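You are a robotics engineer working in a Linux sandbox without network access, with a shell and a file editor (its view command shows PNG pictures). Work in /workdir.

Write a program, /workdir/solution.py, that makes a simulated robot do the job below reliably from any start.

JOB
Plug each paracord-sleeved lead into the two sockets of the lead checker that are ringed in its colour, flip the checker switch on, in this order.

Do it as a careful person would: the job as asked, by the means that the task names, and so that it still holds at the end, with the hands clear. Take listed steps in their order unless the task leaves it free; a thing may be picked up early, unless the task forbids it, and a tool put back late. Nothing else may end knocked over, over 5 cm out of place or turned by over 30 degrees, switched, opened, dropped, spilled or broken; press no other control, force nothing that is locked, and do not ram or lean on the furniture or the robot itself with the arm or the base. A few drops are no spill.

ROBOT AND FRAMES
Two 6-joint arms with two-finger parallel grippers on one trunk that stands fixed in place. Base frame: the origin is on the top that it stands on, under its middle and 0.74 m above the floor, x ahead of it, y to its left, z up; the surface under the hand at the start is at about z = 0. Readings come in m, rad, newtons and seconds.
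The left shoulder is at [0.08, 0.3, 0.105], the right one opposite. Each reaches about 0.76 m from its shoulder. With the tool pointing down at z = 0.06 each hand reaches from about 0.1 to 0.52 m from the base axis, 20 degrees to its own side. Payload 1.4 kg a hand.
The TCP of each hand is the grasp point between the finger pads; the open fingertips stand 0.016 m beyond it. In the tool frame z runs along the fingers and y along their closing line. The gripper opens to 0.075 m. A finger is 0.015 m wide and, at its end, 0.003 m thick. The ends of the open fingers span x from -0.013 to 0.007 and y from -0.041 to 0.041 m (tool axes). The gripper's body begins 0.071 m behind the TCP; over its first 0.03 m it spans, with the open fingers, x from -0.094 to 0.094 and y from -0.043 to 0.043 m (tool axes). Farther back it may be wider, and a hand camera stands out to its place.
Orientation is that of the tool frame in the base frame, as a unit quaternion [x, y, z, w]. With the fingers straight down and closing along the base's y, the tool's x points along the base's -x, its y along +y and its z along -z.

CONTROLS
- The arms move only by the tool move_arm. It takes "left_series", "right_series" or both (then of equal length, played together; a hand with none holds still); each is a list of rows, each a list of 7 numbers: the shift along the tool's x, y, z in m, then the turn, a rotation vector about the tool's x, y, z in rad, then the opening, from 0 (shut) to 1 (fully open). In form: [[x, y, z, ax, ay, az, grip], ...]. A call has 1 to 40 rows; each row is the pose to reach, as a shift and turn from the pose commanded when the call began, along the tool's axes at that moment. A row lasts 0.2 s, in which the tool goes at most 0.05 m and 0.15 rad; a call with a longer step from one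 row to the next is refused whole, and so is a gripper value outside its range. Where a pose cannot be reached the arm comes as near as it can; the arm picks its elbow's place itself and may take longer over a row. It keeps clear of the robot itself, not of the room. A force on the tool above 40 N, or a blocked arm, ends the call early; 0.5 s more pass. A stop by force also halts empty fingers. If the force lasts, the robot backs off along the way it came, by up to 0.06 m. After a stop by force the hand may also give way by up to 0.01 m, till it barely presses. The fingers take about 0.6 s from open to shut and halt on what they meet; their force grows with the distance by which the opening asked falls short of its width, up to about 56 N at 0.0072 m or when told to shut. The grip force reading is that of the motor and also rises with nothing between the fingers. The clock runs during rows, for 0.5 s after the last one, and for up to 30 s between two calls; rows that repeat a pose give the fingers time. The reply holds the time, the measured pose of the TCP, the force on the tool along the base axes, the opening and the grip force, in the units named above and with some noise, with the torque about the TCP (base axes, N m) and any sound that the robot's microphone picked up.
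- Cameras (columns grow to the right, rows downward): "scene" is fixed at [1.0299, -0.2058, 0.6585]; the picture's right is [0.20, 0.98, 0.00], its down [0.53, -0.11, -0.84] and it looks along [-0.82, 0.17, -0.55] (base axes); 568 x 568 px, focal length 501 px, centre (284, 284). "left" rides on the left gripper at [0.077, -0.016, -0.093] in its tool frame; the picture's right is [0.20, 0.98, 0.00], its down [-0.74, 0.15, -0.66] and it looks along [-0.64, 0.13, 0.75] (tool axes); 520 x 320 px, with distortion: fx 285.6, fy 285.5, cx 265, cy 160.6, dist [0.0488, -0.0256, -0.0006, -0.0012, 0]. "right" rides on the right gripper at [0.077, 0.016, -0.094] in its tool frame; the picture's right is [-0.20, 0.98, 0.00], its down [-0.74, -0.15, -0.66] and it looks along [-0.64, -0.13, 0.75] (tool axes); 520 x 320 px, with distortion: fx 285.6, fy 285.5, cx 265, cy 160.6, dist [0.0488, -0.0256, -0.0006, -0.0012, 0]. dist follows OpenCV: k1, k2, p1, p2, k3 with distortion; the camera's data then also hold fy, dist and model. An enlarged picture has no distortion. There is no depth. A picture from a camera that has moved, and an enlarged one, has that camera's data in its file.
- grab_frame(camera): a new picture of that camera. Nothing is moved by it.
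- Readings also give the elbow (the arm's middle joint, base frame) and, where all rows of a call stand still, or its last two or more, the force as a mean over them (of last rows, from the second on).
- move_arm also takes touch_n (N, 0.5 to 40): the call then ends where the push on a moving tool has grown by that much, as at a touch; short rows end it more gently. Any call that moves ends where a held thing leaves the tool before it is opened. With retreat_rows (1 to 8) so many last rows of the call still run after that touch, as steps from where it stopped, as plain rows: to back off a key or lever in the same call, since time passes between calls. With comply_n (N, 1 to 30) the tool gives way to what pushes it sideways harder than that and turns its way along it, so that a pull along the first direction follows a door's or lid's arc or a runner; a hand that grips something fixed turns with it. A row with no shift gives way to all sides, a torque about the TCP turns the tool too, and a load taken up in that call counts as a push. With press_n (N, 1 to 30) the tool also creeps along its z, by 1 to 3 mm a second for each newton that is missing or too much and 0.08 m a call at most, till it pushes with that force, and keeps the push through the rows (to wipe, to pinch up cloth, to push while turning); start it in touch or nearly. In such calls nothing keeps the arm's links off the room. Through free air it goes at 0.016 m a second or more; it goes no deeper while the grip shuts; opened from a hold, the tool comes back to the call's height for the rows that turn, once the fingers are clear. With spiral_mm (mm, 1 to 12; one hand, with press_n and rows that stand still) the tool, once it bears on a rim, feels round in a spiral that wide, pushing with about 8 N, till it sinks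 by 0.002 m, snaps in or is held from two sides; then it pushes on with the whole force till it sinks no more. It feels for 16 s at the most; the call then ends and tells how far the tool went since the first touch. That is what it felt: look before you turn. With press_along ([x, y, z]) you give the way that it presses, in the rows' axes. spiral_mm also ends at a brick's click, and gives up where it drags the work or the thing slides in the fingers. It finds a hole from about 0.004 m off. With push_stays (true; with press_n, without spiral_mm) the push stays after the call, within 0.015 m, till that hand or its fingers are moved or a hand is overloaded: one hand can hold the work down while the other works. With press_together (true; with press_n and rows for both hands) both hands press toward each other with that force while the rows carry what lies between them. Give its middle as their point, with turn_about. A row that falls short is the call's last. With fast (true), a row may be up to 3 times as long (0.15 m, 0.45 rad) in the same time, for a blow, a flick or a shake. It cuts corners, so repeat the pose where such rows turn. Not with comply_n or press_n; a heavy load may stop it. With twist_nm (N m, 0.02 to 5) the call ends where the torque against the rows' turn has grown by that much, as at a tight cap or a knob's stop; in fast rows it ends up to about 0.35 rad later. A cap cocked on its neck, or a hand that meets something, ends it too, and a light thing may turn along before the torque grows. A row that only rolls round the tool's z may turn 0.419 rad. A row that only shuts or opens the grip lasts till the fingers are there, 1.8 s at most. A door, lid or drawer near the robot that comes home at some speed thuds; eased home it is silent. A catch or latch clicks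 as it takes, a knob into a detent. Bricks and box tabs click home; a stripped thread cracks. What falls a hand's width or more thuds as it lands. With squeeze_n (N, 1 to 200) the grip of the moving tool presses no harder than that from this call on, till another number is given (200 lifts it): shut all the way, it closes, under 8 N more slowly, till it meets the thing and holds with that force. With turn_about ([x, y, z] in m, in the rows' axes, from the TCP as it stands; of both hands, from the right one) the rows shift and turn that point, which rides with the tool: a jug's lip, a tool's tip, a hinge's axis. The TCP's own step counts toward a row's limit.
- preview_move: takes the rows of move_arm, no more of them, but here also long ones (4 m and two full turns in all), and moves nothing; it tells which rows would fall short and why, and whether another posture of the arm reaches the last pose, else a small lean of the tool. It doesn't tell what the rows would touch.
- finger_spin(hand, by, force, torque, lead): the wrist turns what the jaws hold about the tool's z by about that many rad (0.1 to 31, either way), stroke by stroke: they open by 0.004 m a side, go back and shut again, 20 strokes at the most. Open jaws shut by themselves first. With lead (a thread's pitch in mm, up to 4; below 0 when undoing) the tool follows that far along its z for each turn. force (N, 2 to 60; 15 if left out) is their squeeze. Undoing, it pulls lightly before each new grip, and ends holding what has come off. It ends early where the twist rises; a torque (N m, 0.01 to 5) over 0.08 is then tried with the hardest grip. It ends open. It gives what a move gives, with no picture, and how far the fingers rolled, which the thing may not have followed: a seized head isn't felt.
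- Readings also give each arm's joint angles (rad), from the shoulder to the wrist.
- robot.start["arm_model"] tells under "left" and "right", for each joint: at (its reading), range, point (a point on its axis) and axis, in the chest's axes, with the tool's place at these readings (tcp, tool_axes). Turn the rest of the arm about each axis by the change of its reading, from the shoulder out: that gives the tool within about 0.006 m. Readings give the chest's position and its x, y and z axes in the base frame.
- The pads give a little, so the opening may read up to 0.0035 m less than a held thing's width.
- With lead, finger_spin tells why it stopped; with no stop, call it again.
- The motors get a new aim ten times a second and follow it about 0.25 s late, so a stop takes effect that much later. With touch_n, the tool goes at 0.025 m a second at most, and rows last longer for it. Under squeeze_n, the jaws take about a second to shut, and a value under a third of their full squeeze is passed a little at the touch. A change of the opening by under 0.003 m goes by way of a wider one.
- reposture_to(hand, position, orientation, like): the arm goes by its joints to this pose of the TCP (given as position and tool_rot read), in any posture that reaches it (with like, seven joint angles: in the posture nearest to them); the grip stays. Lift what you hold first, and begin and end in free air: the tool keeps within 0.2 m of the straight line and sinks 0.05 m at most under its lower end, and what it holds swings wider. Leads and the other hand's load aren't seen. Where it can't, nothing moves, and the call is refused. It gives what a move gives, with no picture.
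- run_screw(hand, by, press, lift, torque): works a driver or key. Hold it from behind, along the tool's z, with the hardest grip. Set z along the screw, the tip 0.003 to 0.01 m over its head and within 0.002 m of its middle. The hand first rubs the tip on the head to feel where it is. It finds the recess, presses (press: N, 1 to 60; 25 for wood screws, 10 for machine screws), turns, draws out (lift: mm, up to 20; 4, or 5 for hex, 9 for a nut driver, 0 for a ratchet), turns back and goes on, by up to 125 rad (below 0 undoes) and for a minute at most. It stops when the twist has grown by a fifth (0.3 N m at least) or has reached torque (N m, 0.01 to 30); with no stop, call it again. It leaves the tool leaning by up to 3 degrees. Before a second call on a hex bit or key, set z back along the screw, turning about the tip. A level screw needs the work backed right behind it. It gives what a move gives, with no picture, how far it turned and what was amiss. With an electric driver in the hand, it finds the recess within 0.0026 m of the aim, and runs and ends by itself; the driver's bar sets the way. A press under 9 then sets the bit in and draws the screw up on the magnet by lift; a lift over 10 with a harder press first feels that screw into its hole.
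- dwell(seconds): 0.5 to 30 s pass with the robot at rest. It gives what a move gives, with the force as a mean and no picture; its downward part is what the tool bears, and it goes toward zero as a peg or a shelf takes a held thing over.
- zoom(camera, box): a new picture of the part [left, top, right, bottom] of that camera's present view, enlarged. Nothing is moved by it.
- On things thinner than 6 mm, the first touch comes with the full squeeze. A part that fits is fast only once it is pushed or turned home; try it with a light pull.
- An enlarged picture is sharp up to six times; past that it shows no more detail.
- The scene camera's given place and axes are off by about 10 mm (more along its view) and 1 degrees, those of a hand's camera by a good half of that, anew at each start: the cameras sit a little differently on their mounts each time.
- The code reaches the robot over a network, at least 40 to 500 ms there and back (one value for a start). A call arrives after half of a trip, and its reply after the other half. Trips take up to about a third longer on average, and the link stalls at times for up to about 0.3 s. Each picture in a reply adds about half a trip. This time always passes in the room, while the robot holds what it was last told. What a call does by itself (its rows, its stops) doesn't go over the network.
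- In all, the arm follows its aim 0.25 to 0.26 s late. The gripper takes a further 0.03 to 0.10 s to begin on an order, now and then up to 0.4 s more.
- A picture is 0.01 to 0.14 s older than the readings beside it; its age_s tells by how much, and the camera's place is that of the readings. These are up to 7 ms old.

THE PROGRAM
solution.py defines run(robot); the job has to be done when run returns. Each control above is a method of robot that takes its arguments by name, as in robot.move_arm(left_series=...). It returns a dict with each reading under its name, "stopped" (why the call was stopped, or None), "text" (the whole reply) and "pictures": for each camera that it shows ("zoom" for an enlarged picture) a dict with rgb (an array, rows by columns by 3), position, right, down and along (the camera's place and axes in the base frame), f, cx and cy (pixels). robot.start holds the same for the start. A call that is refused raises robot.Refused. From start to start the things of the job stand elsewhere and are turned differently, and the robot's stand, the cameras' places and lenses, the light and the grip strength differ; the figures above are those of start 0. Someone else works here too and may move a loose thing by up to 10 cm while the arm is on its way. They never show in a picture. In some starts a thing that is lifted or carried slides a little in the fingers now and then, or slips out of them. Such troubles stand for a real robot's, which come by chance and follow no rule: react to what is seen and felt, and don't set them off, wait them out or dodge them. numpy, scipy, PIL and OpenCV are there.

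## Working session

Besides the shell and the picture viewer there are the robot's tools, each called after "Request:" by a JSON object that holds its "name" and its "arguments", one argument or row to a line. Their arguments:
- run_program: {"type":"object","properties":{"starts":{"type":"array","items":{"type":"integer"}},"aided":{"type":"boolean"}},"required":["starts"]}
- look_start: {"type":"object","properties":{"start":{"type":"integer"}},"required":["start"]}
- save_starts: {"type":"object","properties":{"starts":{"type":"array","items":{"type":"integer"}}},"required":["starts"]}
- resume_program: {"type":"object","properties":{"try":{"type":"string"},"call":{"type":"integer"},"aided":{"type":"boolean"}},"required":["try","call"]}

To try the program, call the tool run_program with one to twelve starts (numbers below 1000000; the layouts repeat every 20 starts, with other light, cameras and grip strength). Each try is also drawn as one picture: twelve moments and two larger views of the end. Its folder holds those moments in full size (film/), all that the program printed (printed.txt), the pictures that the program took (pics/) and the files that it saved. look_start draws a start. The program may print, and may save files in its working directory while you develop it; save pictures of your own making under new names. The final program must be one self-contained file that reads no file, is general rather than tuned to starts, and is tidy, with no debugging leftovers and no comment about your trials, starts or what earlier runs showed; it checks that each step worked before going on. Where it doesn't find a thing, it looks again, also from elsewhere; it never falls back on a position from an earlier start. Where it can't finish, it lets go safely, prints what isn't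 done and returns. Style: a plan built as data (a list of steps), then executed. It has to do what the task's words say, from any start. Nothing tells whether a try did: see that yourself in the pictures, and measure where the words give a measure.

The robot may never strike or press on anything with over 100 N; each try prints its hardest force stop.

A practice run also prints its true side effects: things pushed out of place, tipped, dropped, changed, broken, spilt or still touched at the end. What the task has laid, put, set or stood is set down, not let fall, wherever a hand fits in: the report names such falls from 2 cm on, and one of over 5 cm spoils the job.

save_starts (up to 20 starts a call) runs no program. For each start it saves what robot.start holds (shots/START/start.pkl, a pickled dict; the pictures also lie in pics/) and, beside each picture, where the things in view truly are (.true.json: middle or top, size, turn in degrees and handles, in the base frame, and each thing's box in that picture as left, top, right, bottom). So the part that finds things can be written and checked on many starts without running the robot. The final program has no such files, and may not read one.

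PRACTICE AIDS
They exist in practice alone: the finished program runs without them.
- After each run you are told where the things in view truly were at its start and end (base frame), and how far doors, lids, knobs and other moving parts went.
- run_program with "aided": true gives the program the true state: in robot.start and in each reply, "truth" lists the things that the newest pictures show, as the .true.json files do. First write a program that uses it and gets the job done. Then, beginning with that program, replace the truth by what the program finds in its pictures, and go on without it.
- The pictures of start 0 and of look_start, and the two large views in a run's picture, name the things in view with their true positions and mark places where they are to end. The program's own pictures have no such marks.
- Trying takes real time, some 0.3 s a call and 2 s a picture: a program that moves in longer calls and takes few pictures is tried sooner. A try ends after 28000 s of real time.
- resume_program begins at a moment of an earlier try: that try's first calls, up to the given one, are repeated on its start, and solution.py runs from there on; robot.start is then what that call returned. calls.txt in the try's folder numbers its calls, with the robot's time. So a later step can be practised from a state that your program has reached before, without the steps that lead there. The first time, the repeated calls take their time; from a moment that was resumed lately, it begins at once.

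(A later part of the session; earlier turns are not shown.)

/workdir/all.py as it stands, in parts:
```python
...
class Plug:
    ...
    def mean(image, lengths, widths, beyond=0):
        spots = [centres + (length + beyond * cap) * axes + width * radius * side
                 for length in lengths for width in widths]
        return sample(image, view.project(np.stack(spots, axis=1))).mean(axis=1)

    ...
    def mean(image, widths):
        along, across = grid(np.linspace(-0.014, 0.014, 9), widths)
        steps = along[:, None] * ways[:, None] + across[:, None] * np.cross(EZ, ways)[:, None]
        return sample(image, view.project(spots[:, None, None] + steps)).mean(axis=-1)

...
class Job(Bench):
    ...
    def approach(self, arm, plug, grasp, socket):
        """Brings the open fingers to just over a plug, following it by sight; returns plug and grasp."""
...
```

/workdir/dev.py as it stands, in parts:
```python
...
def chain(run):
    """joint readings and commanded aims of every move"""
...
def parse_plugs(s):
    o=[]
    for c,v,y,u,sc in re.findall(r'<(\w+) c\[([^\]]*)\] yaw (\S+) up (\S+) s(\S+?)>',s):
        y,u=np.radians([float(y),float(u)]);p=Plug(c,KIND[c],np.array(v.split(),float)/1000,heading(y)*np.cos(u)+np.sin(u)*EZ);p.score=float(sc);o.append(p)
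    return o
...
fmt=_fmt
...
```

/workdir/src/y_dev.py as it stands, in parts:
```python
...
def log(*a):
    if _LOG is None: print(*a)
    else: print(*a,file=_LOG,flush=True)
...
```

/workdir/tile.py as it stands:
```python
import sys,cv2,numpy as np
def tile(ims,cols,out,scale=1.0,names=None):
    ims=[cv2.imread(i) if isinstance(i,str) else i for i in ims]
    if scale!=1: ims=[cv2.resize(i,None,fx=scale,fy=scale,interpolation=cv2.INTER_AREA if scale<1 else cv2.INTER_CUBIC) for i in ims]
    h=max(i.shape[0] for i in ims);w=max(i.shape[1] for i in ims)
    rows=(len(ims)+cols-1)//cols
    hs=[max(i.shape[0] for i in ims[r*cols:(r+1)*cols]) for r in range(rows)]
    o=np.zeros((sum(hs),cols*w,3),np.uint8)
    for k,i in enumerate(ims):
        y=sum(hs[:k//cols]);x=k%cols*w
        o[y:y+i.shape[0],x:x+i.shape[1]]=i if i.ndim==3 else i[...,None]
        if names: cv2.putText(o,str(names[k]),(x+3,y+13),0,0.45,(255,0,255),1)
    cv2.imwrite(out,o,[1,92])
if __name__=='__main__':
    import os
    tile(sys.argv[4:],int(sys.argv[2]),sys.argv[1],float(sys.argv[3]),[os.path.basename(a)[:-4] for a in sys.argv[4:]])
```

View /workdir/v/a.jpg

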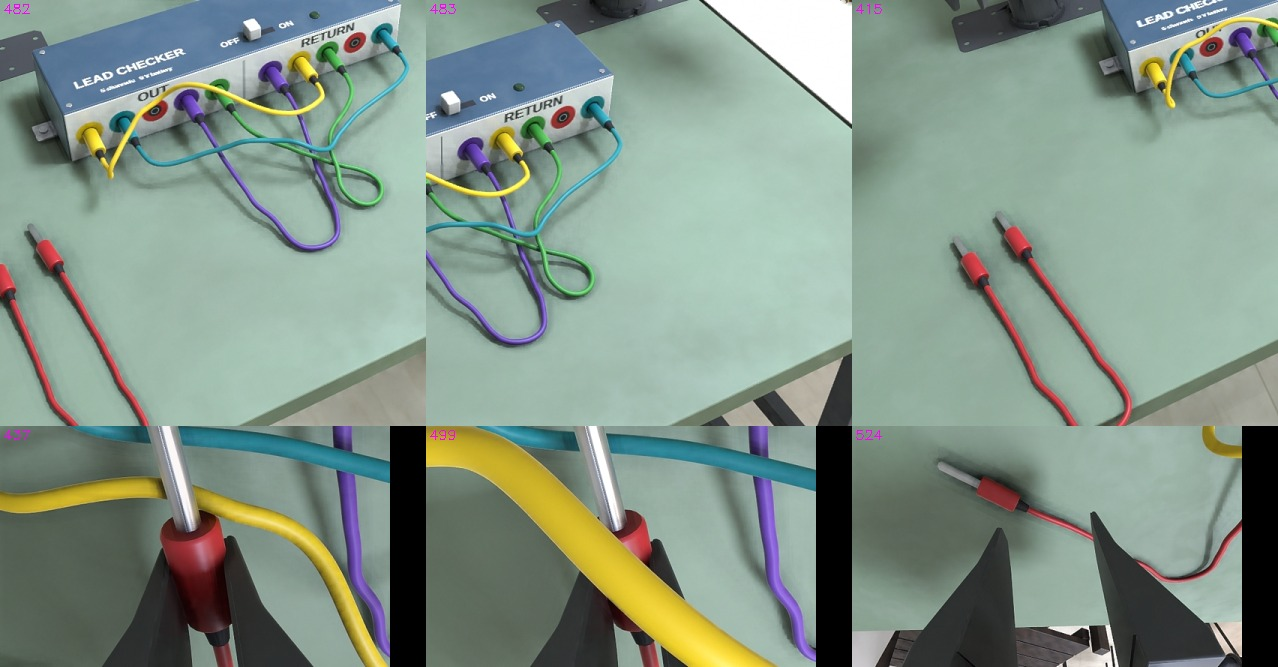

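```bash
cd /workdir && python3 lg.py 012_start15 70 195; python3 lg.py 012_start15 540 590; python3 lg.py 012_start12 462 496; cat > t44.py <<'E'
from dev import *
D=[]
for f in sorted(glob.glob(f'runs/{sys.argv[1]}/log.txt')):
    for l in open(f):
        if 'check_hold' in l and 'SETBACK' not in l: h=parse_plugs(l)[-1];feels=[]
        m=re.match(r'\d+-\d+ t\d+ approach.*>, \((\S+), (\S+), (\S+), ',l)
        if m: g=float(m[3])-np.arcsin(parse_plugs(l)[-1].axis[2])
        m=re.match(r'(\d+)-(\d+) t\d+ feel\((.), (\d)\) -> \((\S+), \[(.*)\]',l)
        if m: feels.append(np.array(m[6].split(),float))
        if re.match(r'\d+-\d+ t\d+ insert',l): D.append((h.pin,np.degrees(np.arcsin(h.axis[2])-g),*feels[-2]))
D=np.array(D)
for pin in(0.03,0.014):
    d=D[D[:,0]==pin];print(pin,len(d),'mean',d[:,1:].mean(0),'sd',d[:,1:].std(0),'slope z/deg',np.polyfit(d[:,1],d[:,4],1),'min x',d[:,2].min(),d[:,2].max())
E
python3 t44.py '01[12]*'; python3 - <<'E'
from dev import *
for x in chain('012_start15'):
    if 555<=x.i<=578: print(x.i,fmt(x.pose),x.force.round(0),x.width,x.rep.get('heard') or '',end=';')
E
```

```text
012_start15: |70 learn_arm(R) -> None |76 survey() occ [] seated 0 knob 22.3
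76 t198  (R, <purple c[187.8 -30.2 7.5] y-83.6 u0.8 s0.91>, (0, -0.14, -0.349, 0.008), 5) |78 see ([189.1 -30.6 7.5] y-84.3 u0.0 s0.88>) |80 see ([190 -28.4 7.5] y-84.1 u-0.0 s0.89>) g (0, -0.209, -0.209, 0.002)) |84 h [0.5 -0.5 15.5] y-0.0 u-11.5 s0.70> w 13.2 !87 pick: fingers took more than purple plug, or took it askew; |95 survey() occ [] seated 0 knob 22.3
95 t234  (L, <purple c[189.1 -28 7.5] y-82.8 u0.8 s0.90>, (3.14, 0, -0.14, 0.002), 5) |97 see ([188.7 -26.5 7.5] y-83.9 u-0.0 s0.64>) |99 see ([190.3 -27.3 7.5] y-83.6 u-0.0 s0.71>) g (3.14, 0, -0.14, 0.002)) |103 h [-4.8 0 11.2] y180.0 u8.3 s0.54> w 13.5 !103 deliver: purple plug needs another grip; |103 laying_pose(L) -> P[124.8 -15.9 18.9] |112 put_down(L) -> None |121 survey() occ [] seated 0 knob 22.3
121 t280  (L, <purple c[121.8 -18.4 7.5] y-118.1 u0.4 s1.00>, (0, 0, 0, 0.002), 5) |123 see ([122.2 -19 7.5] y-119.1 u0.0 s0.89>) |125 see ([122 -19.3 7.5] y-119.0 u0.0 s0.89>) g (0, 0, 0, 0.002)) |129 h [2.8 -0.1 11.8] y0.0 u-0.9 s0.68> w 13.6 |136 h [2.6 -0.1 12] y-0.0 u-1.1 s0.65> w 13.6 x1 |159 survey() occ [] seated 1 knob 22.3
159 t342  (R, <purple c[231.2 -73.1 7.5] y-84.6 u0.6 s0.93>, (3.14, 0.14, 0.0698, 0.002), 3) |161 see ([231.8 -73.1 7.5] y-85.7 u-0.0 s0.74>) |163 see ([232.6 -73.2 7.5] y-85.2 u-0.0 s0.87>) g (3.14, 0.14, 0.0698, 0.002)) |167 h [-2.9 -0.4 13.4] y180.0 u-4.3 s0.67> w 13.6 !167 deliver: purple plug needs another grip; |167 laying_pose(R) -> P[121.6 -1 22.1] |192 put_down(R) -> None
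012_start15: x0 |547 survey() occ [] seated 9 knob 22.3
547 t944  (R, <red c[147.3 -242 7.5] y-92.0 u-1.7 s0.93>, (0, 0, -0.0698, 0.002), 8) |549 see ([148.7 -242.6 7.5] y-90.2 u0.0 s0.88>) |551 see ([149.6 -242.3 7.5] y-90.1 u-0.0 s0.89>) g (0, 0, 0, 0.002)) |555 h [1.7 -0.3 10.4] y-0.0 u-0.8 s0.69> w 13.7 !564 deliver: right hand's load snagged; |564 laying_pose(R) -> P[141.3 -299.2 18.9] |574 put_down(R) -> None { [577] {'heard': 'thud'} } |582 survey() occ [] seated 9 knob 22.3
582 t1000  (L, <red c[28.9 -278.4 7.5] y-152.4 u-1.4 s0.95>, (0, -0.279, 0, 0.002), 8) |584 see ([27.5 -276.9 7.5] y-151.3 u0.0 s0.80>) |586 see ([27.1 -279.2 7.5] y-151.3 u0.0 s0.88>) g (0, -0.279, 0, 0.002)) |590 h [1.3 -0.1 14.7] y0.0 u-0.4 s0.71> w 13.4
012_start12: |463 see ([108 357.8 6] y125.2 u0.0 s0.88>) |465 see ([108.9 357.7 6] y125.0 u0.0 s0.92>) g (0, 0, 0, 0.002)) |469 h [0.7 -0.1 11.5] y0.0 u-0.2 s0.83> w 10.8 |484 h [0.7 -0.1 11.5] y0.0 u-0.4 s0.75> w 10.8 !495 insert: a pose is out of reach; |495 laying_pose(L) -> P[160.6 240.1 18.5]
0.03 110 mean [ -0.9  -29.72  -0.15   0.38] sd [0.91 1.36 0.56 0.78] slope z/deg [-0.2  0.2] min x -34.2 -27.2
0.014 75 mean [ -0.53 -14.56  -0.08  -0.22] sd [1.05 1.48 0.63 0.64] slope z/deg [-0.2  -0.33] min x -18.1 -11.6
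556 P[ 150.3 -240.2   51.2] [ 0. -0. -1.] 0.0137 ;557 P[ 146.3 -211.9   64.3] [ 2.  1. -0.] 0.0137 ;558 P[ 140.6 -173.4   62.2] [-3. -1. -1.] 0.0137 ;559 P[ 134.3 -134.9   62.4] [ 1. -0.  1.] 0.0137 ;560 P[128.5 -97.1  62.9] [ 0. -1.  0.] 0.0137 ;561 P[122.9 -60.2  61.8] [ 3.  0. -1.] 0.0137 ;562 P[116.8 -23.5  58.9] [ 0. -2.  0.] 0.0137 ;563 P[106.   -4.4  52.1] [ -3. -11.  -0.] 0.0137 ;564 P[125.  -49.9  61.3] [-2. -1. -0.] 0.0137 ;565 P[126.9 -74.5  61.2] [ 4.  1. -0.] 0.0137 ;566 P[ 127.1 -113.1   61. ] [2. 1. 0.] 0.0137 ;567 P[ 131.7 -152.7   60.7] [ 2.  0. -0.] 0.0137 ;568 P[ 134.2 -190.9   61.2] [ 2.  0. -0.] 0.0137 ;569 P[ 136.1 -228.1   62.7] [ 2.  0. -0.] 0.0137 ;570 P[ 139.7 -268.4   60.7] [ 2.  1. -1.] 0.0137 ;571 P[ 142.  -296.5   62. ] [-0.  1. -0.] 0.0137 ;572 P[ 140.4 -297.1   21. ] [-0. -0. -0.] 0.0137 ;573 P[ 140.5 -297.7   20.6] [-1. -0.  1.] 0.0223 ;574 P[ 142.4 -297.2   53.6] [ 0.  0. -2.] 0.0223 ;575 P[ 142.6 -298.2   76. ] [ 0. -0. -2.] 0.0223 ;576 P[ 142.1 -297.9  109.3] [-1.  1. -1.] 0.0223 ;577 P[ -63.8 -433.3  201.6] [ 0. -1. -1.] 0.0219 thud;
```

```bash
cd /workdir && wc -l src/* && cat mk.sh && cat src/a_base.py
```

```text
  185 src/a_base.py
  467 src/b_vision.py
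  378 src/c_arm.py
  266 src/d_job.py
  461 src/e_handle.py
   46 src/f_plan.py
   87 src/y_dev.py
    6 src/z_exp1.py
   37 src/z_exp2.py
   38 src/z_exp3.py
   11 src/z_exp4.py
 1982 total
#!/bin/bash
cd /workdir; cat src/[a-w]_*.py > solution.py
if [ -n "$1" ]; then cat src/y_dev.py src/z_$1.py >> solution.py; fi
python3 -c "import ast;ast.parse(open('solution.py').read())"; date
"""Plugs five leads into the lead checker and switches the checker on."""
import collections
import contextlib
import functools
import itertools
import math
import re

import cv2
import numpy as np
from scipy import ndimage
from scipy.optimize import least_squares
from scipy.spatial.transform import Rotation

SIDES = ("left", "right")
EX, EY, EZ = np.eye(3)
TOOL_DOWN = np.diag([-1.0, 1.0, -1.0])


# ---------------------------------------------------------------- geometry
# These functions take one vector, angle or pose, or a stack of them.

def length(v):
    return np.linalg.norm(v, axis=-1)


def unit(v):
    v = np.asarray(v, float)
    return v / length(v)[..., None]


def scaled(amounts, vector):
    return np.asarray(amounts, float)[..., None] * vector


def rot(vector):
    return Rotation.from_rotvec(vector).as_matrix()


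def rotvec(matrix):
    return Rotation.from_matrix(matrix).as_rotvec()


def rotated(matrix, vector):
    return (matrix @ np.asarray(vector, float)[..., None])[..., 0]


def heading(angle):
    return scaled(np.cos(angle), EX) + scaled(np.sin(angle), EY)


def bearing(vector):
    return np.arctan2(vector[..., 1], vector[..., 0])


def grid(*axes):
    """Every combination of the values, as one flat array for each axis."""
    return [axis.ravel() for axis in np.meshgrid(*axes, indexing="ij")]


def segment_gaps(points, start, end):
    way = end - start
    share = np.sum((points - start) * way, axis=-1) / (np.sum(way * way, axis=-1) + 1e-12)
    return length(points - start - scaled(np.clip(share, 0, 1), way))


def box_gaps(points, low, high):
    return length(points - np.clip(points, low, high))


def attitude(yaw=0.0, roll=0.0, pitch=0.0):
    """Fingers down with the camera toward -x, then pitched, rolled and yawed."""
    return rot(scaled(yaw, EZ)) @ rot(scaled(roll, EX)) @ rot(scaled(pitch, EY)) @ TOOL_DOWN


class Pose:
    """A rigid placement: rotation matrix R and position p."""

    def __init__(self, R, p):
        self.R, self.p = np.asarray(R, float), np.asarray(p, float)
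        if self.R.ndim != self.p.ndim + 1:
            stack = self.R.shape[:-2] or self.p.shape[:-1]
            self.R, self.p = self.R + np.zeros(stack + (3, 3)), self.p + np.zeros(stack + (3,))

    def __getitem__(self, index):
        return Pose(self.R[index], self.p[index])

    def __matmul__(self, other):
        return Pose(self.R @ other.R, rotated(self.R, other.p) + self.p)

    def __call__(self, points):
        turned = np.asarray(points, float) @ self.R.swapaxes(-1, -2)
        return turned + (self.p[..., None, :] if np.ndim(points) > 1 else self.p)

    def inverse(self):
        back = self.R.swapaxes(-1, -2)
        return Pose(back, -rotated(back, self.p))

    def shifted(self, by):
        return Pose(self.R, self.p + by)

    def turned(self, vector, about):
        turn = rot(vector)
        return Pose(turn @ self.R, about + rotated(turn, self.p - about))

    def nudged(self, six):
        """This pose shifted and turned a little along its own axes."""
        return self @ Pose(rot(six[3:]), six[:3])


class Kinematics:
    """One arm. Angles: base yaw, three pitches, side tilt, roll."""

    def __init__(self, model, chest):
        used = [i for i, axis in enumerate(model["axis"]) if np.any(axis)]
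        self.used = used
        self.zero = np.array([0, 0, 1, 1, 1, 0]) * math.pi / 2
        place, points, axes = Pose(np.eye(3), chest), [], []
        for i, zero in zip(used, self.zero):
            point, axis = np.array(model["point"][i]), unit(model["axis"][i])
            points.append(place(point))
            axes.append(place.R @ axis)
            turn = rot(axis * (zero - model["at"][i]))
            place = place @ Pose(turn, point - turn @ point)
        self.points, self.tcp = np.array(points), place(model["tcp"])
        self.axes = np.array([EZ, EY, EY, EY, EX, EZ])
        self.signs = np.sign(np.sum(self.axes * axes, axis=1))
        ends = (np.array(model["range"])[used] - self.zero[:, None]) * self.signs[:, None]
        self.low, self.high = ends.min(axis=1), ends.max(axis=1)
        self.base = self.points[0] * [1, 1, 0]
        self.wrist = np.array([*self.points[5, :2], self.points[4, 2]])

    def angles(self, reading):
        return (np.array(reading)[self.used] - self.zero) * self.signs

    def links(self, q):
        out = []
        for point, axis, angle in zip(self.points, self.axes, np.transpose(q)):
            turn = rot(scaled(angle, axis))
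            joint = Pose(turn, point - turn @ point)
            out.append(out[-1] @ joint if out else joint)
        return out

    def forward(self, q):
        return self.links(q)[-1] @ Pose(TOOL_DOWN, self.tcp)

    def solve(self, pose):
        """Joint angles for a tool pose; beyond the arm's length, those of the stretched arm."""
        hand = pose.R @ TOOL_DOWN
        wrist = pose.p + hand @ (self.wrist - self.tcp) - self.base
        yaw = bearing(wrist)
        local = rot(scaled(-yaw, EZ)) @ hand
        tilt = -np.arcsin(np.clip(local[..., 1, 2], -1, 1))
        pitch = np.arctan2(local[..., 0, 2], local[..., 2, 2])
        roll = np.arctan2(local[..., 1, 0], local[..., 1, 1])
        shoulder, elbow, knuckle = self.points[1:4] - self.base
        drop = knuckle[2] - self.wrist[2]
        out = length(wrist[..., :2]) + drop * np.sin(pitch) - shoulder[0]
        up = wrist[..., 2] + drop * np.cos(pitch) - shoulder[2]
        upper, fore = length(elbow - shoulder), length(knuckle - elbow)
        cosine = np.clip((out ** 2 + up ** 2 - upper ** 2 - fore ** 2) / (2 * upper * fore), -1, 1)
        bend = np.arccos(cosine)
        first = np.arctan2(out, up) - np.arctan2(fore * np.sin(bend), upper + fore * cosine)
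        second = bend - math.atan2(*(knuckle - elbow)[::2])
        return np.stack([yaw, first, second, pitch - first - second, tilt, roll], axis=-1)

    def jacobian(self, q):
        links = self.links(q)
        axes = np.array([link.R @ axis for link, axis in zip(links, self.axes)])
        levers = links[-1](self.tcp) - [link(point) for link, point in zip(links, self.points)]
        return np.hstack([np.cross(axes, levers), axes]).T

    def margin(self, q):
        """How far, in rad, the nearest joint is from its end, or the elbow from nearly stretched."""
        return np.minimum(np.minimum(q - self.low, self.high - q).min(axis=-1), q[..., 2] + 1.1)

    def weight_torques(self, q):
        """Rough torques of the arm's own weight about its joints."""
        links, p = self.links(q), self.points
        middles = [p[0], (p[1] + p[2]) / 2, (p[2] + p[3]) / 2, p[4], p[5], p[5] - [0.01, 0, 0.05]]
        middles = np.array([link(middle) for link, middle in zip(links, middles)])
        weights = np.array([0, 13.7, 9.8, 4.4, 3.9, 6.9])
        levers = [np.tensordot(weights[j:], middles[j:] - links[j](p[j]), 1) for j in range(6)]
        return np.stack([np.sum(np.cross(EZ, lever) * (link.R @ axis), axis=-1)
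                         for lever, link, axis in zip(levers, links, self.axes)], axis=-1)
```

```bash
cd /workdir && cat src/b_vision.py
```

```text
# ---------------------------------------------------------------- pictures

# Paint: middle hue and half its span in degrees, least saturation.
PAINTS = {"red": (358, 20, 0.42), "yellow": (52, 18, 0.45), "green": (119, 21, 0.37),
          "teal": (184, 13, 0.35), "purple": (262, 30, 0.30), "blue": (212, 16, 0.24)}
COLOURS = [name for name in PAINTS if name != "blue"]
MAT_TINT = np.array([0.82, 1.0, 0.91])


class Lens:
    """A pinhole camera at a pose (axes: right, down, along)."""

    def __init__(self, pose, f, centre, size):
        self.pose, self.f = pose, f
        self.centre, self.size = np.array(centre, float), np.array(size)

    @staticmethod
    def of(picture):
        axes = np.array([picture["right"], picture["down"], picture["along"]]).T
        pose = Pose(Rotation.from_matrix(axes).as_matrix(), picture["position"])
        centre = (picture["cx"] - 0.5, picture["cy"] - 0.5)
        return Lens(pose, picture["f"], centre, picture["rgb"].shape[1::-1])

    def at(self, pose):
        return Lens(pose, self.f, self.centre, self.size)

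    def depth(self, points):
        return (np.asarray(points) - self.pose.p) @ self.pose.R[:, 2]

    def project(self, points):
        local = (np.asarray(points) - self.pose.p) @ self.pose.R
        return self.centre + self.f * local[..., :2] / np.maximum(local[..., 2:], 1e-3)

    def rays(self, pixels):
        flat = (np.asarray(pixels, float) - self.centre) / self.f
        return np.concatenate([flat, np.ones_like(flat[..., :1])], axis=-1) @ self.pose.R.T

    def on_level(self, pixels, z):
        rays = self.rays(pixels)
        return self.pose.p + rays * (z - self.pose.p[2]) / np.minimum(rays[..., 2:], -1e-3)

    def shows(self, points, border=0):
        pixels = self.project(points)
        return np.all((pixels >= border) & (pixels <= self.size - 1 - border), axis=-1)


class View(Lens):
    """A white-balanced picture together with its camera."""

    def __init__(self, picture, gain):
        lens = Lens.of(picture)
        super().__init__(lens.pose, lens.f, lens.centre, lens.size)
        rgb = np.asarray(picture["rgb"], np.float32) * np.float32(gain / 255)
        self.rgb = cv2.GaussianBlur(rgb, (0, 0), 0.8)
        self.hue, self.saturation, self.value = cv2.split(cv2.cvtColor(self.rgb, cv2.COLOR_RGB2HSV))
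        self.tint = self.rgb - 0.75 * self.rgb.mean(axis=2, keepdims=True)
        self.masks = {}

    def mask(self, paint):
        if paint not in self.masks:
            hue, span, least = PAINTS[paint]
            near = np.abs((self.hue - hue + 180) % 360 - 180) < span
            vivid = (self.saturation > least) & (self.saturation * self.value > 0.06)
            self.masks[paint] = (near & vivid).astype(np.float32)
        return self.masks[paint]

    def leads(self):
        return np.max([self.mask(colour) for colour in COLOURS], axis=0)


def white_balance(picture):
    """Channel gains that give the bench mat its usual tint."""
    rgb = cv2.blur(np.asarray(picture["rgb"], np.float32) / 255, (5, 5))
    hue, saturation, value = cv2.split(cv2.cvtColor(rgb, cv2.COLOR_RGB2HSV))
    mat = (np.abs(hue - 135) < 50) & (np.abs(saturation - 0.22) < 0.115) & (value > 0.3)
    if mat.mean() < 0.03:
        return np.ones(3)
    return np.clip(MAT_TINT / np.median(rgb[mat] / rgb[mat][:, 1:2], axis=0), 0.85, 1.18)


def sample(image, pixels):
    """Bilinear values of an image at an array of pixels; zero outside it."""
    pixels = np.asarray(pixels, np.float32)
    grid = np.clip(pixels.reshape(-1, pixels.shape[-2], 2), -9, 9999)
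    values = cv2.remap(image, grid, None, cv2.INTER_LINEAR)
    return values.reshape(pixels.shape[:-1] + image.shape[2:])


def find_edges(view, paint, pixels, normals, reach):
    """Searches along each outward normal for the place where the paint ends.

    Returns the edge pixels and which of them were found.
    """
    steps = np.arange(-int(reach) - 4, int(reach) + 5)
    lines = pixels[:, None] + steps[:, None] * normals[:, None]
    sideways = (normals[:, ::-1] * [1, -1])[:, None]
    drop = ndimage.correlate1d(sample(view.mask(paint), lines), [.25, .5, .25, 0, -.25, -.5, -.25], axis=1)
    ends = (drop > 0.6) & (drop >= ndimage.maximum_filter1d(drop, 5, axis=1)) & (np.abs(steps) <= reach)
    nearest = np.argmin(np.where(ends, np.abs(steps), 1e3), axis=1)
    one, middle, other = (sample(view.tint, lines + k * sideways) for k in (-1, 0, 1))
    across = np.linalg.norm(np.gradient((one + middle + other) / 3, axis=1), axis=2)
    along = np.linalg.norm(other - one, axis=2) / 2
    index, rows = np.arange(len(steps)), np.arange(len(pixels))
    peak = np.argmax(across * (np.abs(index - nearest[:, None]) <= 3), axis=1).clip(1, len(steps) - 2)
    before, at, after = (across[rows, peak + k] for k in (-1, 0, 1))
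    offset = steps[peak] + np.clip(0.5 * (after - before) / np.maximum(2 * at - before - after, 1e-6), -1, 1)
    edges = pixels + offset[:, None] * normals
    inside = np.all((edges > 4) & (edges < view.size - 5), axis=1)
    crisp = (at >= before) & (at >= after) & (at > 0.008) & (along[rows, peak] < 0.55 * at)
    return edges, ends.any(axis=1) & inside & crisp


def soften(errors):
    """Residuals that grow only slowly beyond one, so that outliers count little."""
    return np.sign(errors) * np.sqrt(np.log1p(errors ** 2))


# ---------------------------------------------------------------- the checker
# World frame: the foot of the middle of the checker's front plate, x out of it, z up.

SOCKET_Y = np.array([side * (0.032 + 0.036 * k) for side in (-1, 1) for k in range(5)[::side]])
SOCKET_Z = 0.034
SOCKETS = np.array([[0, y, SOCKET_Z] for y in SOCKET_Y])
RING_RADII = (0.0145, 0.0075)
PLATE_TOP = np.array([-0.0012, 0, 0.068])
CASE_LOW, CASE_HIGH = np.array([-0.11, -0.2, 0]), np.array([0, 0.2, 0.07])
SCREWS = np.array([[x, y, 0.0707] for x in (-0.0102, -0.0998) for y in (-0.190, 0.190)])
SCREW_RADIUS = 0.003
KNOB, KNOB_HALF = np.array([-0.025, 0.022, 0.079]), np.array([0.007, 0.007, 0.009])      # at OFF
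KNOB_TRAVEL = 0.018         # along y, to ON


def behind_checker(eye, points):
    """Which points the checker's case hides from the eye."""
    rays = points - eye + 1e-12
    ends = np.array([(CASE_LOW - eye) / rays, (CASE_HIGH - eye) / rays])
    return ends.min(axis=0).max(axis=-1) < np.minimum(ends.max(axis=0).min(axis=-1), 1)


def find_rings(view):
    """Colour and middle pixel of every coloured ring with a hole."""
    rings = []
    for colour in COLOURS:
        outlines, tree = cv2.findContours(view.mask(colour).astype(np.uint8), cv2.RETR_CCOMP, cv2.CHAIN_APPROX_NONE)
        for i, hole in enumerate(outlines):
            if tree[0, i, 3] < 0 or len(outlines[tree[0, i, 3]]) < 20:
                continue
            outer = outlines[tree[0, i, 3]]
            middle, axes, _ = cv2.fitEllipse(outer)
            area = cv2.contourArea(outer)
            centred = np.linalg.norm(hole[:, 0].mean(axis=0) - middle) < 0.12 * max(axes)
            oval = abs(area - math.pi / 4 * axes[0] * axes[1]) < 0.08 * area
            if centred and oval and 0.06 * area < cv2.contourArea(hole) < 0.55 * area:
                rings.append((colour, np.array(middle)))
    return rings


def checker_outlines(colours):
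    """Painted outlines of the checker: paint, points, tangents, ways out of the paint."""
    turns = np.linspace(0, 2 * math.pi, 24, endpoint=False)[:, None]
    radial, tangent = np.cos(turns) * EY + np.sin(turns) * EZ, np.cos(turns) * EZ - np.sin(turns) * EY
    outlines = [(colour, socket + radius * radial, tangent, way * radial)
                for socket, colour in zip(SOCKETS, colours) for radius, way in zip(RING_RADII, (1, -1))]
    radial, tangent = np.roll(radial[::2], -1, axis=1), np.roll(tangent[::2], -1, axis=1)
    outlines += [("blue", screw + SCREW_RADIUS * radial, tangent, -radial) for screw in SCREWS]
    rim = np.linspace(-0.185, 0.185, 75)[:, None] * EY + PLATE_TOP
    return outlines + [("blue", rim, np.tile(EY, (len(rim), 1)), np.tile(EX - EZ, (len(rim), 1)))]


def image_normals(lens, points, tangents, outward):
    pixels = lens.project(points)
    normals = unit((lens.project(points + 1e-4 * tangents) - pixels)[:, ::-1] * [1, -1] + 1e-12)
    way = np.sum(normals * (lens.project(points + 1e-4 * outward) - pixels), axis=1, keepdims=True)
    return pixels, np.where(way < 0, -normals, normals)


class Marks:
    """Known world points, each with the image edge on which it was seen."""

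    def __init__(self, points, pixels, normals):
        self.points, self.pixels, self.normals = points, pixels, normals

    def errors(self, lens):
        return np.sum((lens.project(self.points) - self.pixels) * self.normals, axis=1)


def checker_marks(view, colours, reach):
    parts = []
    for paint, points, tangents, outward in checker_outlines(colours):
        pixels, normals = image_normals(view, points, tangents, outward)
        edges, found = find_edges(view, paint, pixels, normals, reach)
        parts.append((points[found], edges[found], normals[found]))
    return Marks(*(np.concatenate(part) for part in zip(*parts)))


def register(view, colours, doubt):
    """Corrects the view's pose by the checker in it; doubt is (m, rad) of that pose.

    Returns the marks that agree with the new pose, or None if too few do.
    """
    guess, spread = view.pose, np.repeat(doubt, 3)

    def adjust(errors, start):
        def cost(x):
            return np.concatenate([soften(errors(view.at(guess.nudged(x * spread)))), x])
        x = least_squares(cost, start, method="lm", max_nfev=120).x
        view.pose = guess.nudged(x * spread)
        return x

    x = np.zeros(6)
    slack = 3 * view.f * (doubt[1] + doubt[0] / np.linalg.norm(SOCKETS - guess.p, axis=1))
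    pairs, expected = [], view.project(SOCKETS)
    for colour, pixel in find_rings(view):
        gaps = np.linalg.norm(expected - pixel, axis=1) / slack + 9 * (np.array(colours) != colour)
        if gaps.min() < 1:
            pairs.append((SOCKETS[gaps.argmin()], pixel))
    if pairs:
        points, pixels = map(np.array, zip(*pairs))
        for scale in (10, 1):
            x = adjust(lambda lens: (lens.project(points) - pixels).ravel() / scale, x)
    for reach, scale in ((8 if pairs else 20, 3), (4, 1), (2, 0.5)):
        marks = checker_marks(view, colours, reach)
        if len(marks.points) < 30:
            view.pose = guess
            return None
        x = adjust(lambda lens: marks.errors(lens) / scale, x)
    good = np.abs(marks.errors(view)) < 1.2
    if good.mean() < 0.6 or np.abs(x).max() > 5:
        view.pose = guess
        return None
    return Marks(marks.points[good], marks.pixels[good], marks.normals[good])


# ---------------------------------------------------------------- plugs

BARREL_HALF = 0.015
BOOT_LENGTH = 0.010
FILLET = 0.001
SHADED_RIM = 0.00006        # by which a barrel looks thinner than it is
LARGE, SMALL, CORD = (0.0075, 0.030), (0.006, 0.014), (0.006, 0.0)      # barrel radius, pin length


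class Plug:
    """A jack plug: the middle of its barrel and the way that its pin points."""

    def __init__(self, colour, kind, centre, axis, score=0.0):
        self.colour, self.kind, self.score = colour, kind, score
        self.radius, self.pin = kind
        self.centre, self.axis = np.array(centre, float), unit(axis)

    @property
    def yaw(self):
        return math.atan2(self.axis[1], self.axis[0])

    @property
    def tip(self):
        return self.centre + (BARREL_HALF + self.pin) * self.axis

    @property
    def tail(self):
        return self.centre - (BARREL_HALF + BOOT_LENGTH) * self.axis

    def placed(self, centre, axis):
        return Plug(self.colour, self.kind, centre, axis, self.score)

    def moved(self, pose):
        return self.placed(pose(self.centre), pose.R @ self.axis)

    def nudged(self, five):
        """Shifted by three lengths, then swung sideways and upward by two angles."""
        side = unit(np.array([-self.axis[1], self.axis[0], 1e-9]))
        up = unit(EZ - self.axis[2] * self.axis + 1e-9)
        return self.placed(self.centre + five[:3], self.axis + five[3] * side + five[4] * up)

    def outline(self, eye):
        """Points on the barrel's silhouette, with the surface normals there."""
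        sight = eye - self.centre
        ahead = sight @ self.axis
        near = sight - ahead * self.axis
        distance = np.linalg.norm(near)
        near /= distance
        side = np.cross(self.axis, near)
        core, half = self.radius - FILLET - SHADED_RIM, BARREL_HALF - FILLET
        graze = math.acos(min(self.radius / distance, 0.9))
        lengthwise = np.linspace(-0.92, 0.92, 20)[:, None] * half * self.axis
        points, normals = [], []
        for way in (-1, 1):
            normal = math.cos(graze) * near + way * math.sin(graze) * side
            points.append(self.centre + lengthwise + core * normal)
            normals.append(np.tile(normal, (len(lengthwise), 1)))
            turns = np.linspace(-1.25, 1.25, 18)[:, None] + math.pi * (way * ahead > half)
            radial = np.cos(turns) * near + np.sin(turns) * side
            rim = self.centre + way * half * self.axis + core * radial
            normal = unit(np.cross(np.cos(turns) * side - np.sin(turns) * near, rim - eye))
            points.append(rim)
            normals.append(normal * np.sign(normal @ self.axis * way)[:, None])
        normals = np.concatenate(normals)
        return np.concatenate(points) + FILLET * normals, normals


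def barrel_edges(view, plug, reach, shown):
    """Finds the barrel's edges; returns a function giving a plug's errors against them, and how many were sought."""
    points, outward = plug.outline(view.pose.p)
    pixels, normals = image_normals(view, points, np.cross(outward, unit(points - view.pose.p)), outward)
    edges, found = find_edges(view, plug.colour, pixels, normals, reach)
    wanted = shown(points) if shown else np.ones(len(points), bool)

    def errors(trial):
        seen = view.project(trial.outline(view.pose.p)[0])
        return np.sum((seen - edges) * normals, axis=1)[found & wanted]
    return errors, wanted.sum()


def fit_plug(view, guess, doubt, reaches=(0.004, 0.002, 0.001), shown=None):
    """Fits a plug to its outline; doubt holds the five spreads of the guess.

    Its score is the share of the barrel's outline that agrees.
    """
    x, plug = np.zeros(5), guess
    for reach in reaches:
        pixels = np.clip(reach * view.f / max(view.depth(plug.centre), 0.03), 2, 60)
        errors, count = barrel_edges(view, plug, pixels, shown)
        scale = max(0.5, 0.15 * pixels)
        x = least_squares(lambda x: np.concatenate([soften(errors(guess.nudged(x * doubt)) / scale), x]),
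                          x, method="lm", max_nfev=60).x
        plug = guess.nudged(x * doubt)
        plug.score = np.sum(np.abs(errors(plug)) < 2 * scale) / max(count, 1)
    return plug


def solid_mask(view, colour, width):
    """The colour's mask, filled where a highlight or another cord lies on it."""
    def closed(share):
        size = int(share * width) * 2 + 1
        disc = cv2.getStructuringElement(cv2.MORPH_ELLIPSE, (size, size))
        return cv2.morphologyEx(view.mask(colour), cv2.MORPH_CLOSE, disc)
    others = cv2.dilate(sum(view.mask(other) for other in COLOURS if other != colour), np.ones((5, 5)))
    return np.maximum(closed(0.12), closed(0.45) * (others > 0))


def likeness(view, mask, radius, centres, axes):
    """How well plugs at these places explain the picture: barrel, bare rim, dark boot, cord."""
    sight = unit(centres - view.pose.p)
    side = np.cross(axes, sight)
    sine = np.linalg.norm(side, axis=-1, keepdims=True)
    side, cap = side / sine, radius * np.sqrt(1.0001 - sine ** 2) / sine

    def mean(image, lengths, widths, beyond=0):
        spots = [centres + (length + beyond * cap) * axes + width * radius * side
                 for length in lengths for width in widths]
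        return sample(image, view.project(np.stack(spots, axis=1))).mean(axis=1)

    lengths = np.linspace(-0.9, 0.9, 7) * BARREL_HALF
    end = BARREL_HALF + 0.003
    rim = (2 * mean(mask, lengths, (-1.4, 1.4)) + mean(mask, [end], (-.7, 0, .7), 1)
           + mean(mask, [-end], (-.75, .75), -1)) / 4
    shape = mean(mask, lengths, (-0.7, 0, 0.7)) - rim
    cord = end + BOOT_LENGTH + np.array([0, 0.003, 0.006, 0.009])
    boot = BARREL_HALF + np.array([0.005, 0.007, 0.0085])
    light = mean(view.value, lengths, (-0.5, 0, 0.5)) + 1e-3
    dark = (mean(view.value, boot, [0]) - mean(view.value, -boot, [0])) / light
    return shape, mean(mask, -cord, (-.15, .15)) - mean(mask, cord, (-.15, .15)) + np.clip(1.5 * dark, -1, 1)


def find_plugs(view, colour, kind, wanted):
    """The plugs of a colour that lie on the table at places for which wanted(places) holds."""
    radius = level = kind[0]
    rows, columns = np.nonzero(view.mask(colour))
    if len(rows) < 20:
        return []
    scale = view.f / view.depth(view.on_level(np.stack([columns, rows], axis=1), level))
    mask = solid_mask(view, colour, np.clip(2 * radius * np.median(scale), 0, 80))
    depth = cv2.distanceTransform(mask.astype(np.uint8), cv2.DIST_L2, 5)
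    rows, columns = np.nonzero(depth > 1.9)
    spots = view.on_level(np.stack([columns, rows], axis=1), level)
    thick = depth[rows, columns] * view.depth(spots) / view.f / radius
    keep = (thick > 0.68) & (thick < 2.5) & wanted(spots) & ~behind_checker(view.pose.p, spots)
    spots, thick = spots[keep], thick[keep]
    shifts = np.array([[x, y, 0] for x in np.arange(-4, 5) * 0.003 for y in np.arange(-4, 5) * 0.003])
    ways = np.array([heading(angle) for angle in np.linspace(0, 2 * math.pi, 36, endpoint=False)])
    shifts, ways = np.repeat(shifts, len(ways), axis=0), np.tile(ways, (len(shifts), 1))
    plugs = []
    for _ in range(12):
        if not len(spots):
            break
        near = np.linalg.norm(spots - spots[thick.argmax()], axis=1) < 0.014
        centres = spots[near].mean(axis=0) + shifts
        shape, way = likeness(view, mask, radius, centres, ways)
        best = np.argmax(shape + 0.12 * way)
        if shape[best] > 0.5:
            guess = Plug(colour, kind, centres[best], ways[best])
            plug = fit_plug(view, guess, [0.004, 0.004, 0.0002, 0.2, 0.02], (0.003, 0.0015))
            shape, way = likeness(view, mask, radius, plug.centre[None], plug.axis[None])
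            plug.axis = plug.axis * (1 if way[0] > 0 else -1)
            plug.score = (plug.score + shape[0] + min(abs(way[0]), 1)) / 3
            near |= segment_gaps(spots, plug.centre - 0.014 * plug.axis, plug.centre + 0.014 * plug.axis) < radius
            plugs.append(plug)
        spots, thick = spots[~near], thick[~near]
    return distinct([plug for plug in plugs if plug.score > 0.5])


def settled_plug(view, guess):
    """A lying plug seen from close by: flat on the table, unless it is plainly tilted or raised."""
    flat = fit_plug(view, guess.placed([*guess.centre[:2], guess.radius], heading(guess.yaw)),
                    [0.003, 0.003, 0.00002, 0.1, 0.001])
    free = fit_plug(view, flat, [0.004, 0.004, 0.004, 0.1, 0.15])
    if free.score < flat.score or free.centre[2] < guess.radius + 0.0015 and abs(free.axis[2]) < 0.06:
        return flat
    sunk = max(guess.radius + 0.7 * BARREL_HALF * abs(free.axis[2]) - free.centre[2], 0)
    sight = view.pose.p - free.centre
    return free.placed(free.centre + sunk * sight / sight[2], free.axis)


def distinct(plugs):
    kept = []
    for plug in sorted(plugs, key=lambda plug: -plug.score):
        if all(segment_gaps(plug.centre, other.tail, other.tip) > 1.3 * plug.radius for other in kept):
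            kept.append(plug)
    return kept


def find_cord(view, colour):
    """Straight, free stretches of a lead's cord, each as a stand-in plug; the freest first."""
    depth = cv2.distanceTransform(view.mask(colour).astype(np.uint8), cv2.DIST_L2, 5)
    ridge = np.argwhere((depth > 1.3) & (depth >= cv2.dilate(depth, np.ones((3, 3)))))[:, ::-1]
    if len(ridge) < 10:
        return []
    spots = view.on_level(ridge[::len(ridge) // 200 + 1], CORD[0])
    ways = heading(np.linspace(0, math.pi, 24, endpoint=False))

    def mean(image, widths):
        along, across = grid(np.linspace(-0.014, 0.014, 9), widths)
        steps = along[:, None] * ways[:, None] + across[:, None] * np.cross(EZ, ways)[:, None]
        return sample(image, view.project(spots[:, None, None] + steps)).mean(axis=-1)

    scores = mean(view.mask(colour), [-0.001, 0.001]) - 3 * mean(view.leads, np.outer([-1, 1], [0.006, 0.01, 0.014, 0.018]))
    cords = [Plug(colour, CORD, spot, ways[score.argmax()], score.max()) for spot, score in zip(spots, scores)]
    return distinct([cord for cord in cords if cord.score > 0.6 and view.shows(cord.centre, 25)])


def plug_in_socket(view, socket, colour, kind):
    """How like a plug (barrel, dark boot, cord) the socket's axis looks, and how far that plug stands out."""
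    radius, pin = kind
    gaps = np.arange(-0.004, pin, 0.0005)
    rears = SOCKETS[socket] + scaled(gaps + 2 * BARREL_HALF, EX)
    side = unit(np.cross(EX, view.pose.p - SOCKETS[socket]))

    def mean(image, first, last, widths=(0,)):
        along, across = grid(np.linspace(first, last, 5), widths)
        return sample(image, view.project(rears[:, None] + scaled(along, EX) + scaled(across * radius, side))).mean(axis=1)

    mask = view.mask(colour)
    scores = (mean(mask, -0.027, -0.012, (-0.6, 0, 0.6)) + 1 - mean(view.leads, 0.003, 0.007) + mean(mask, 0.008, 0.011)) / 3
    return scores.max(), gaps[scores > scores.max() - 0.02].mean()


def find_knob(view):
    """The middle of the switch's white knob, or None."""
    spots = KNOB + 0.006 * EZ + scaled(np.arange(-0.04, 0.06, 0.0005), EY)
    pixels = view.project(spots)
    white = sample(view.value * (1 - view.saturation) * (1 - view.mask("blue")), pixels)
    runs, count = ndimage.label(white > max(0.5 * white.max(), 0.2))
    found = [spots[runs == run + 1] for run in range(count) if 20 < np.sum(runs == run + 1) < 46]
    return found[0].mean(axis=0) - 0.006 * EZ if len(found) == 1 else None
```

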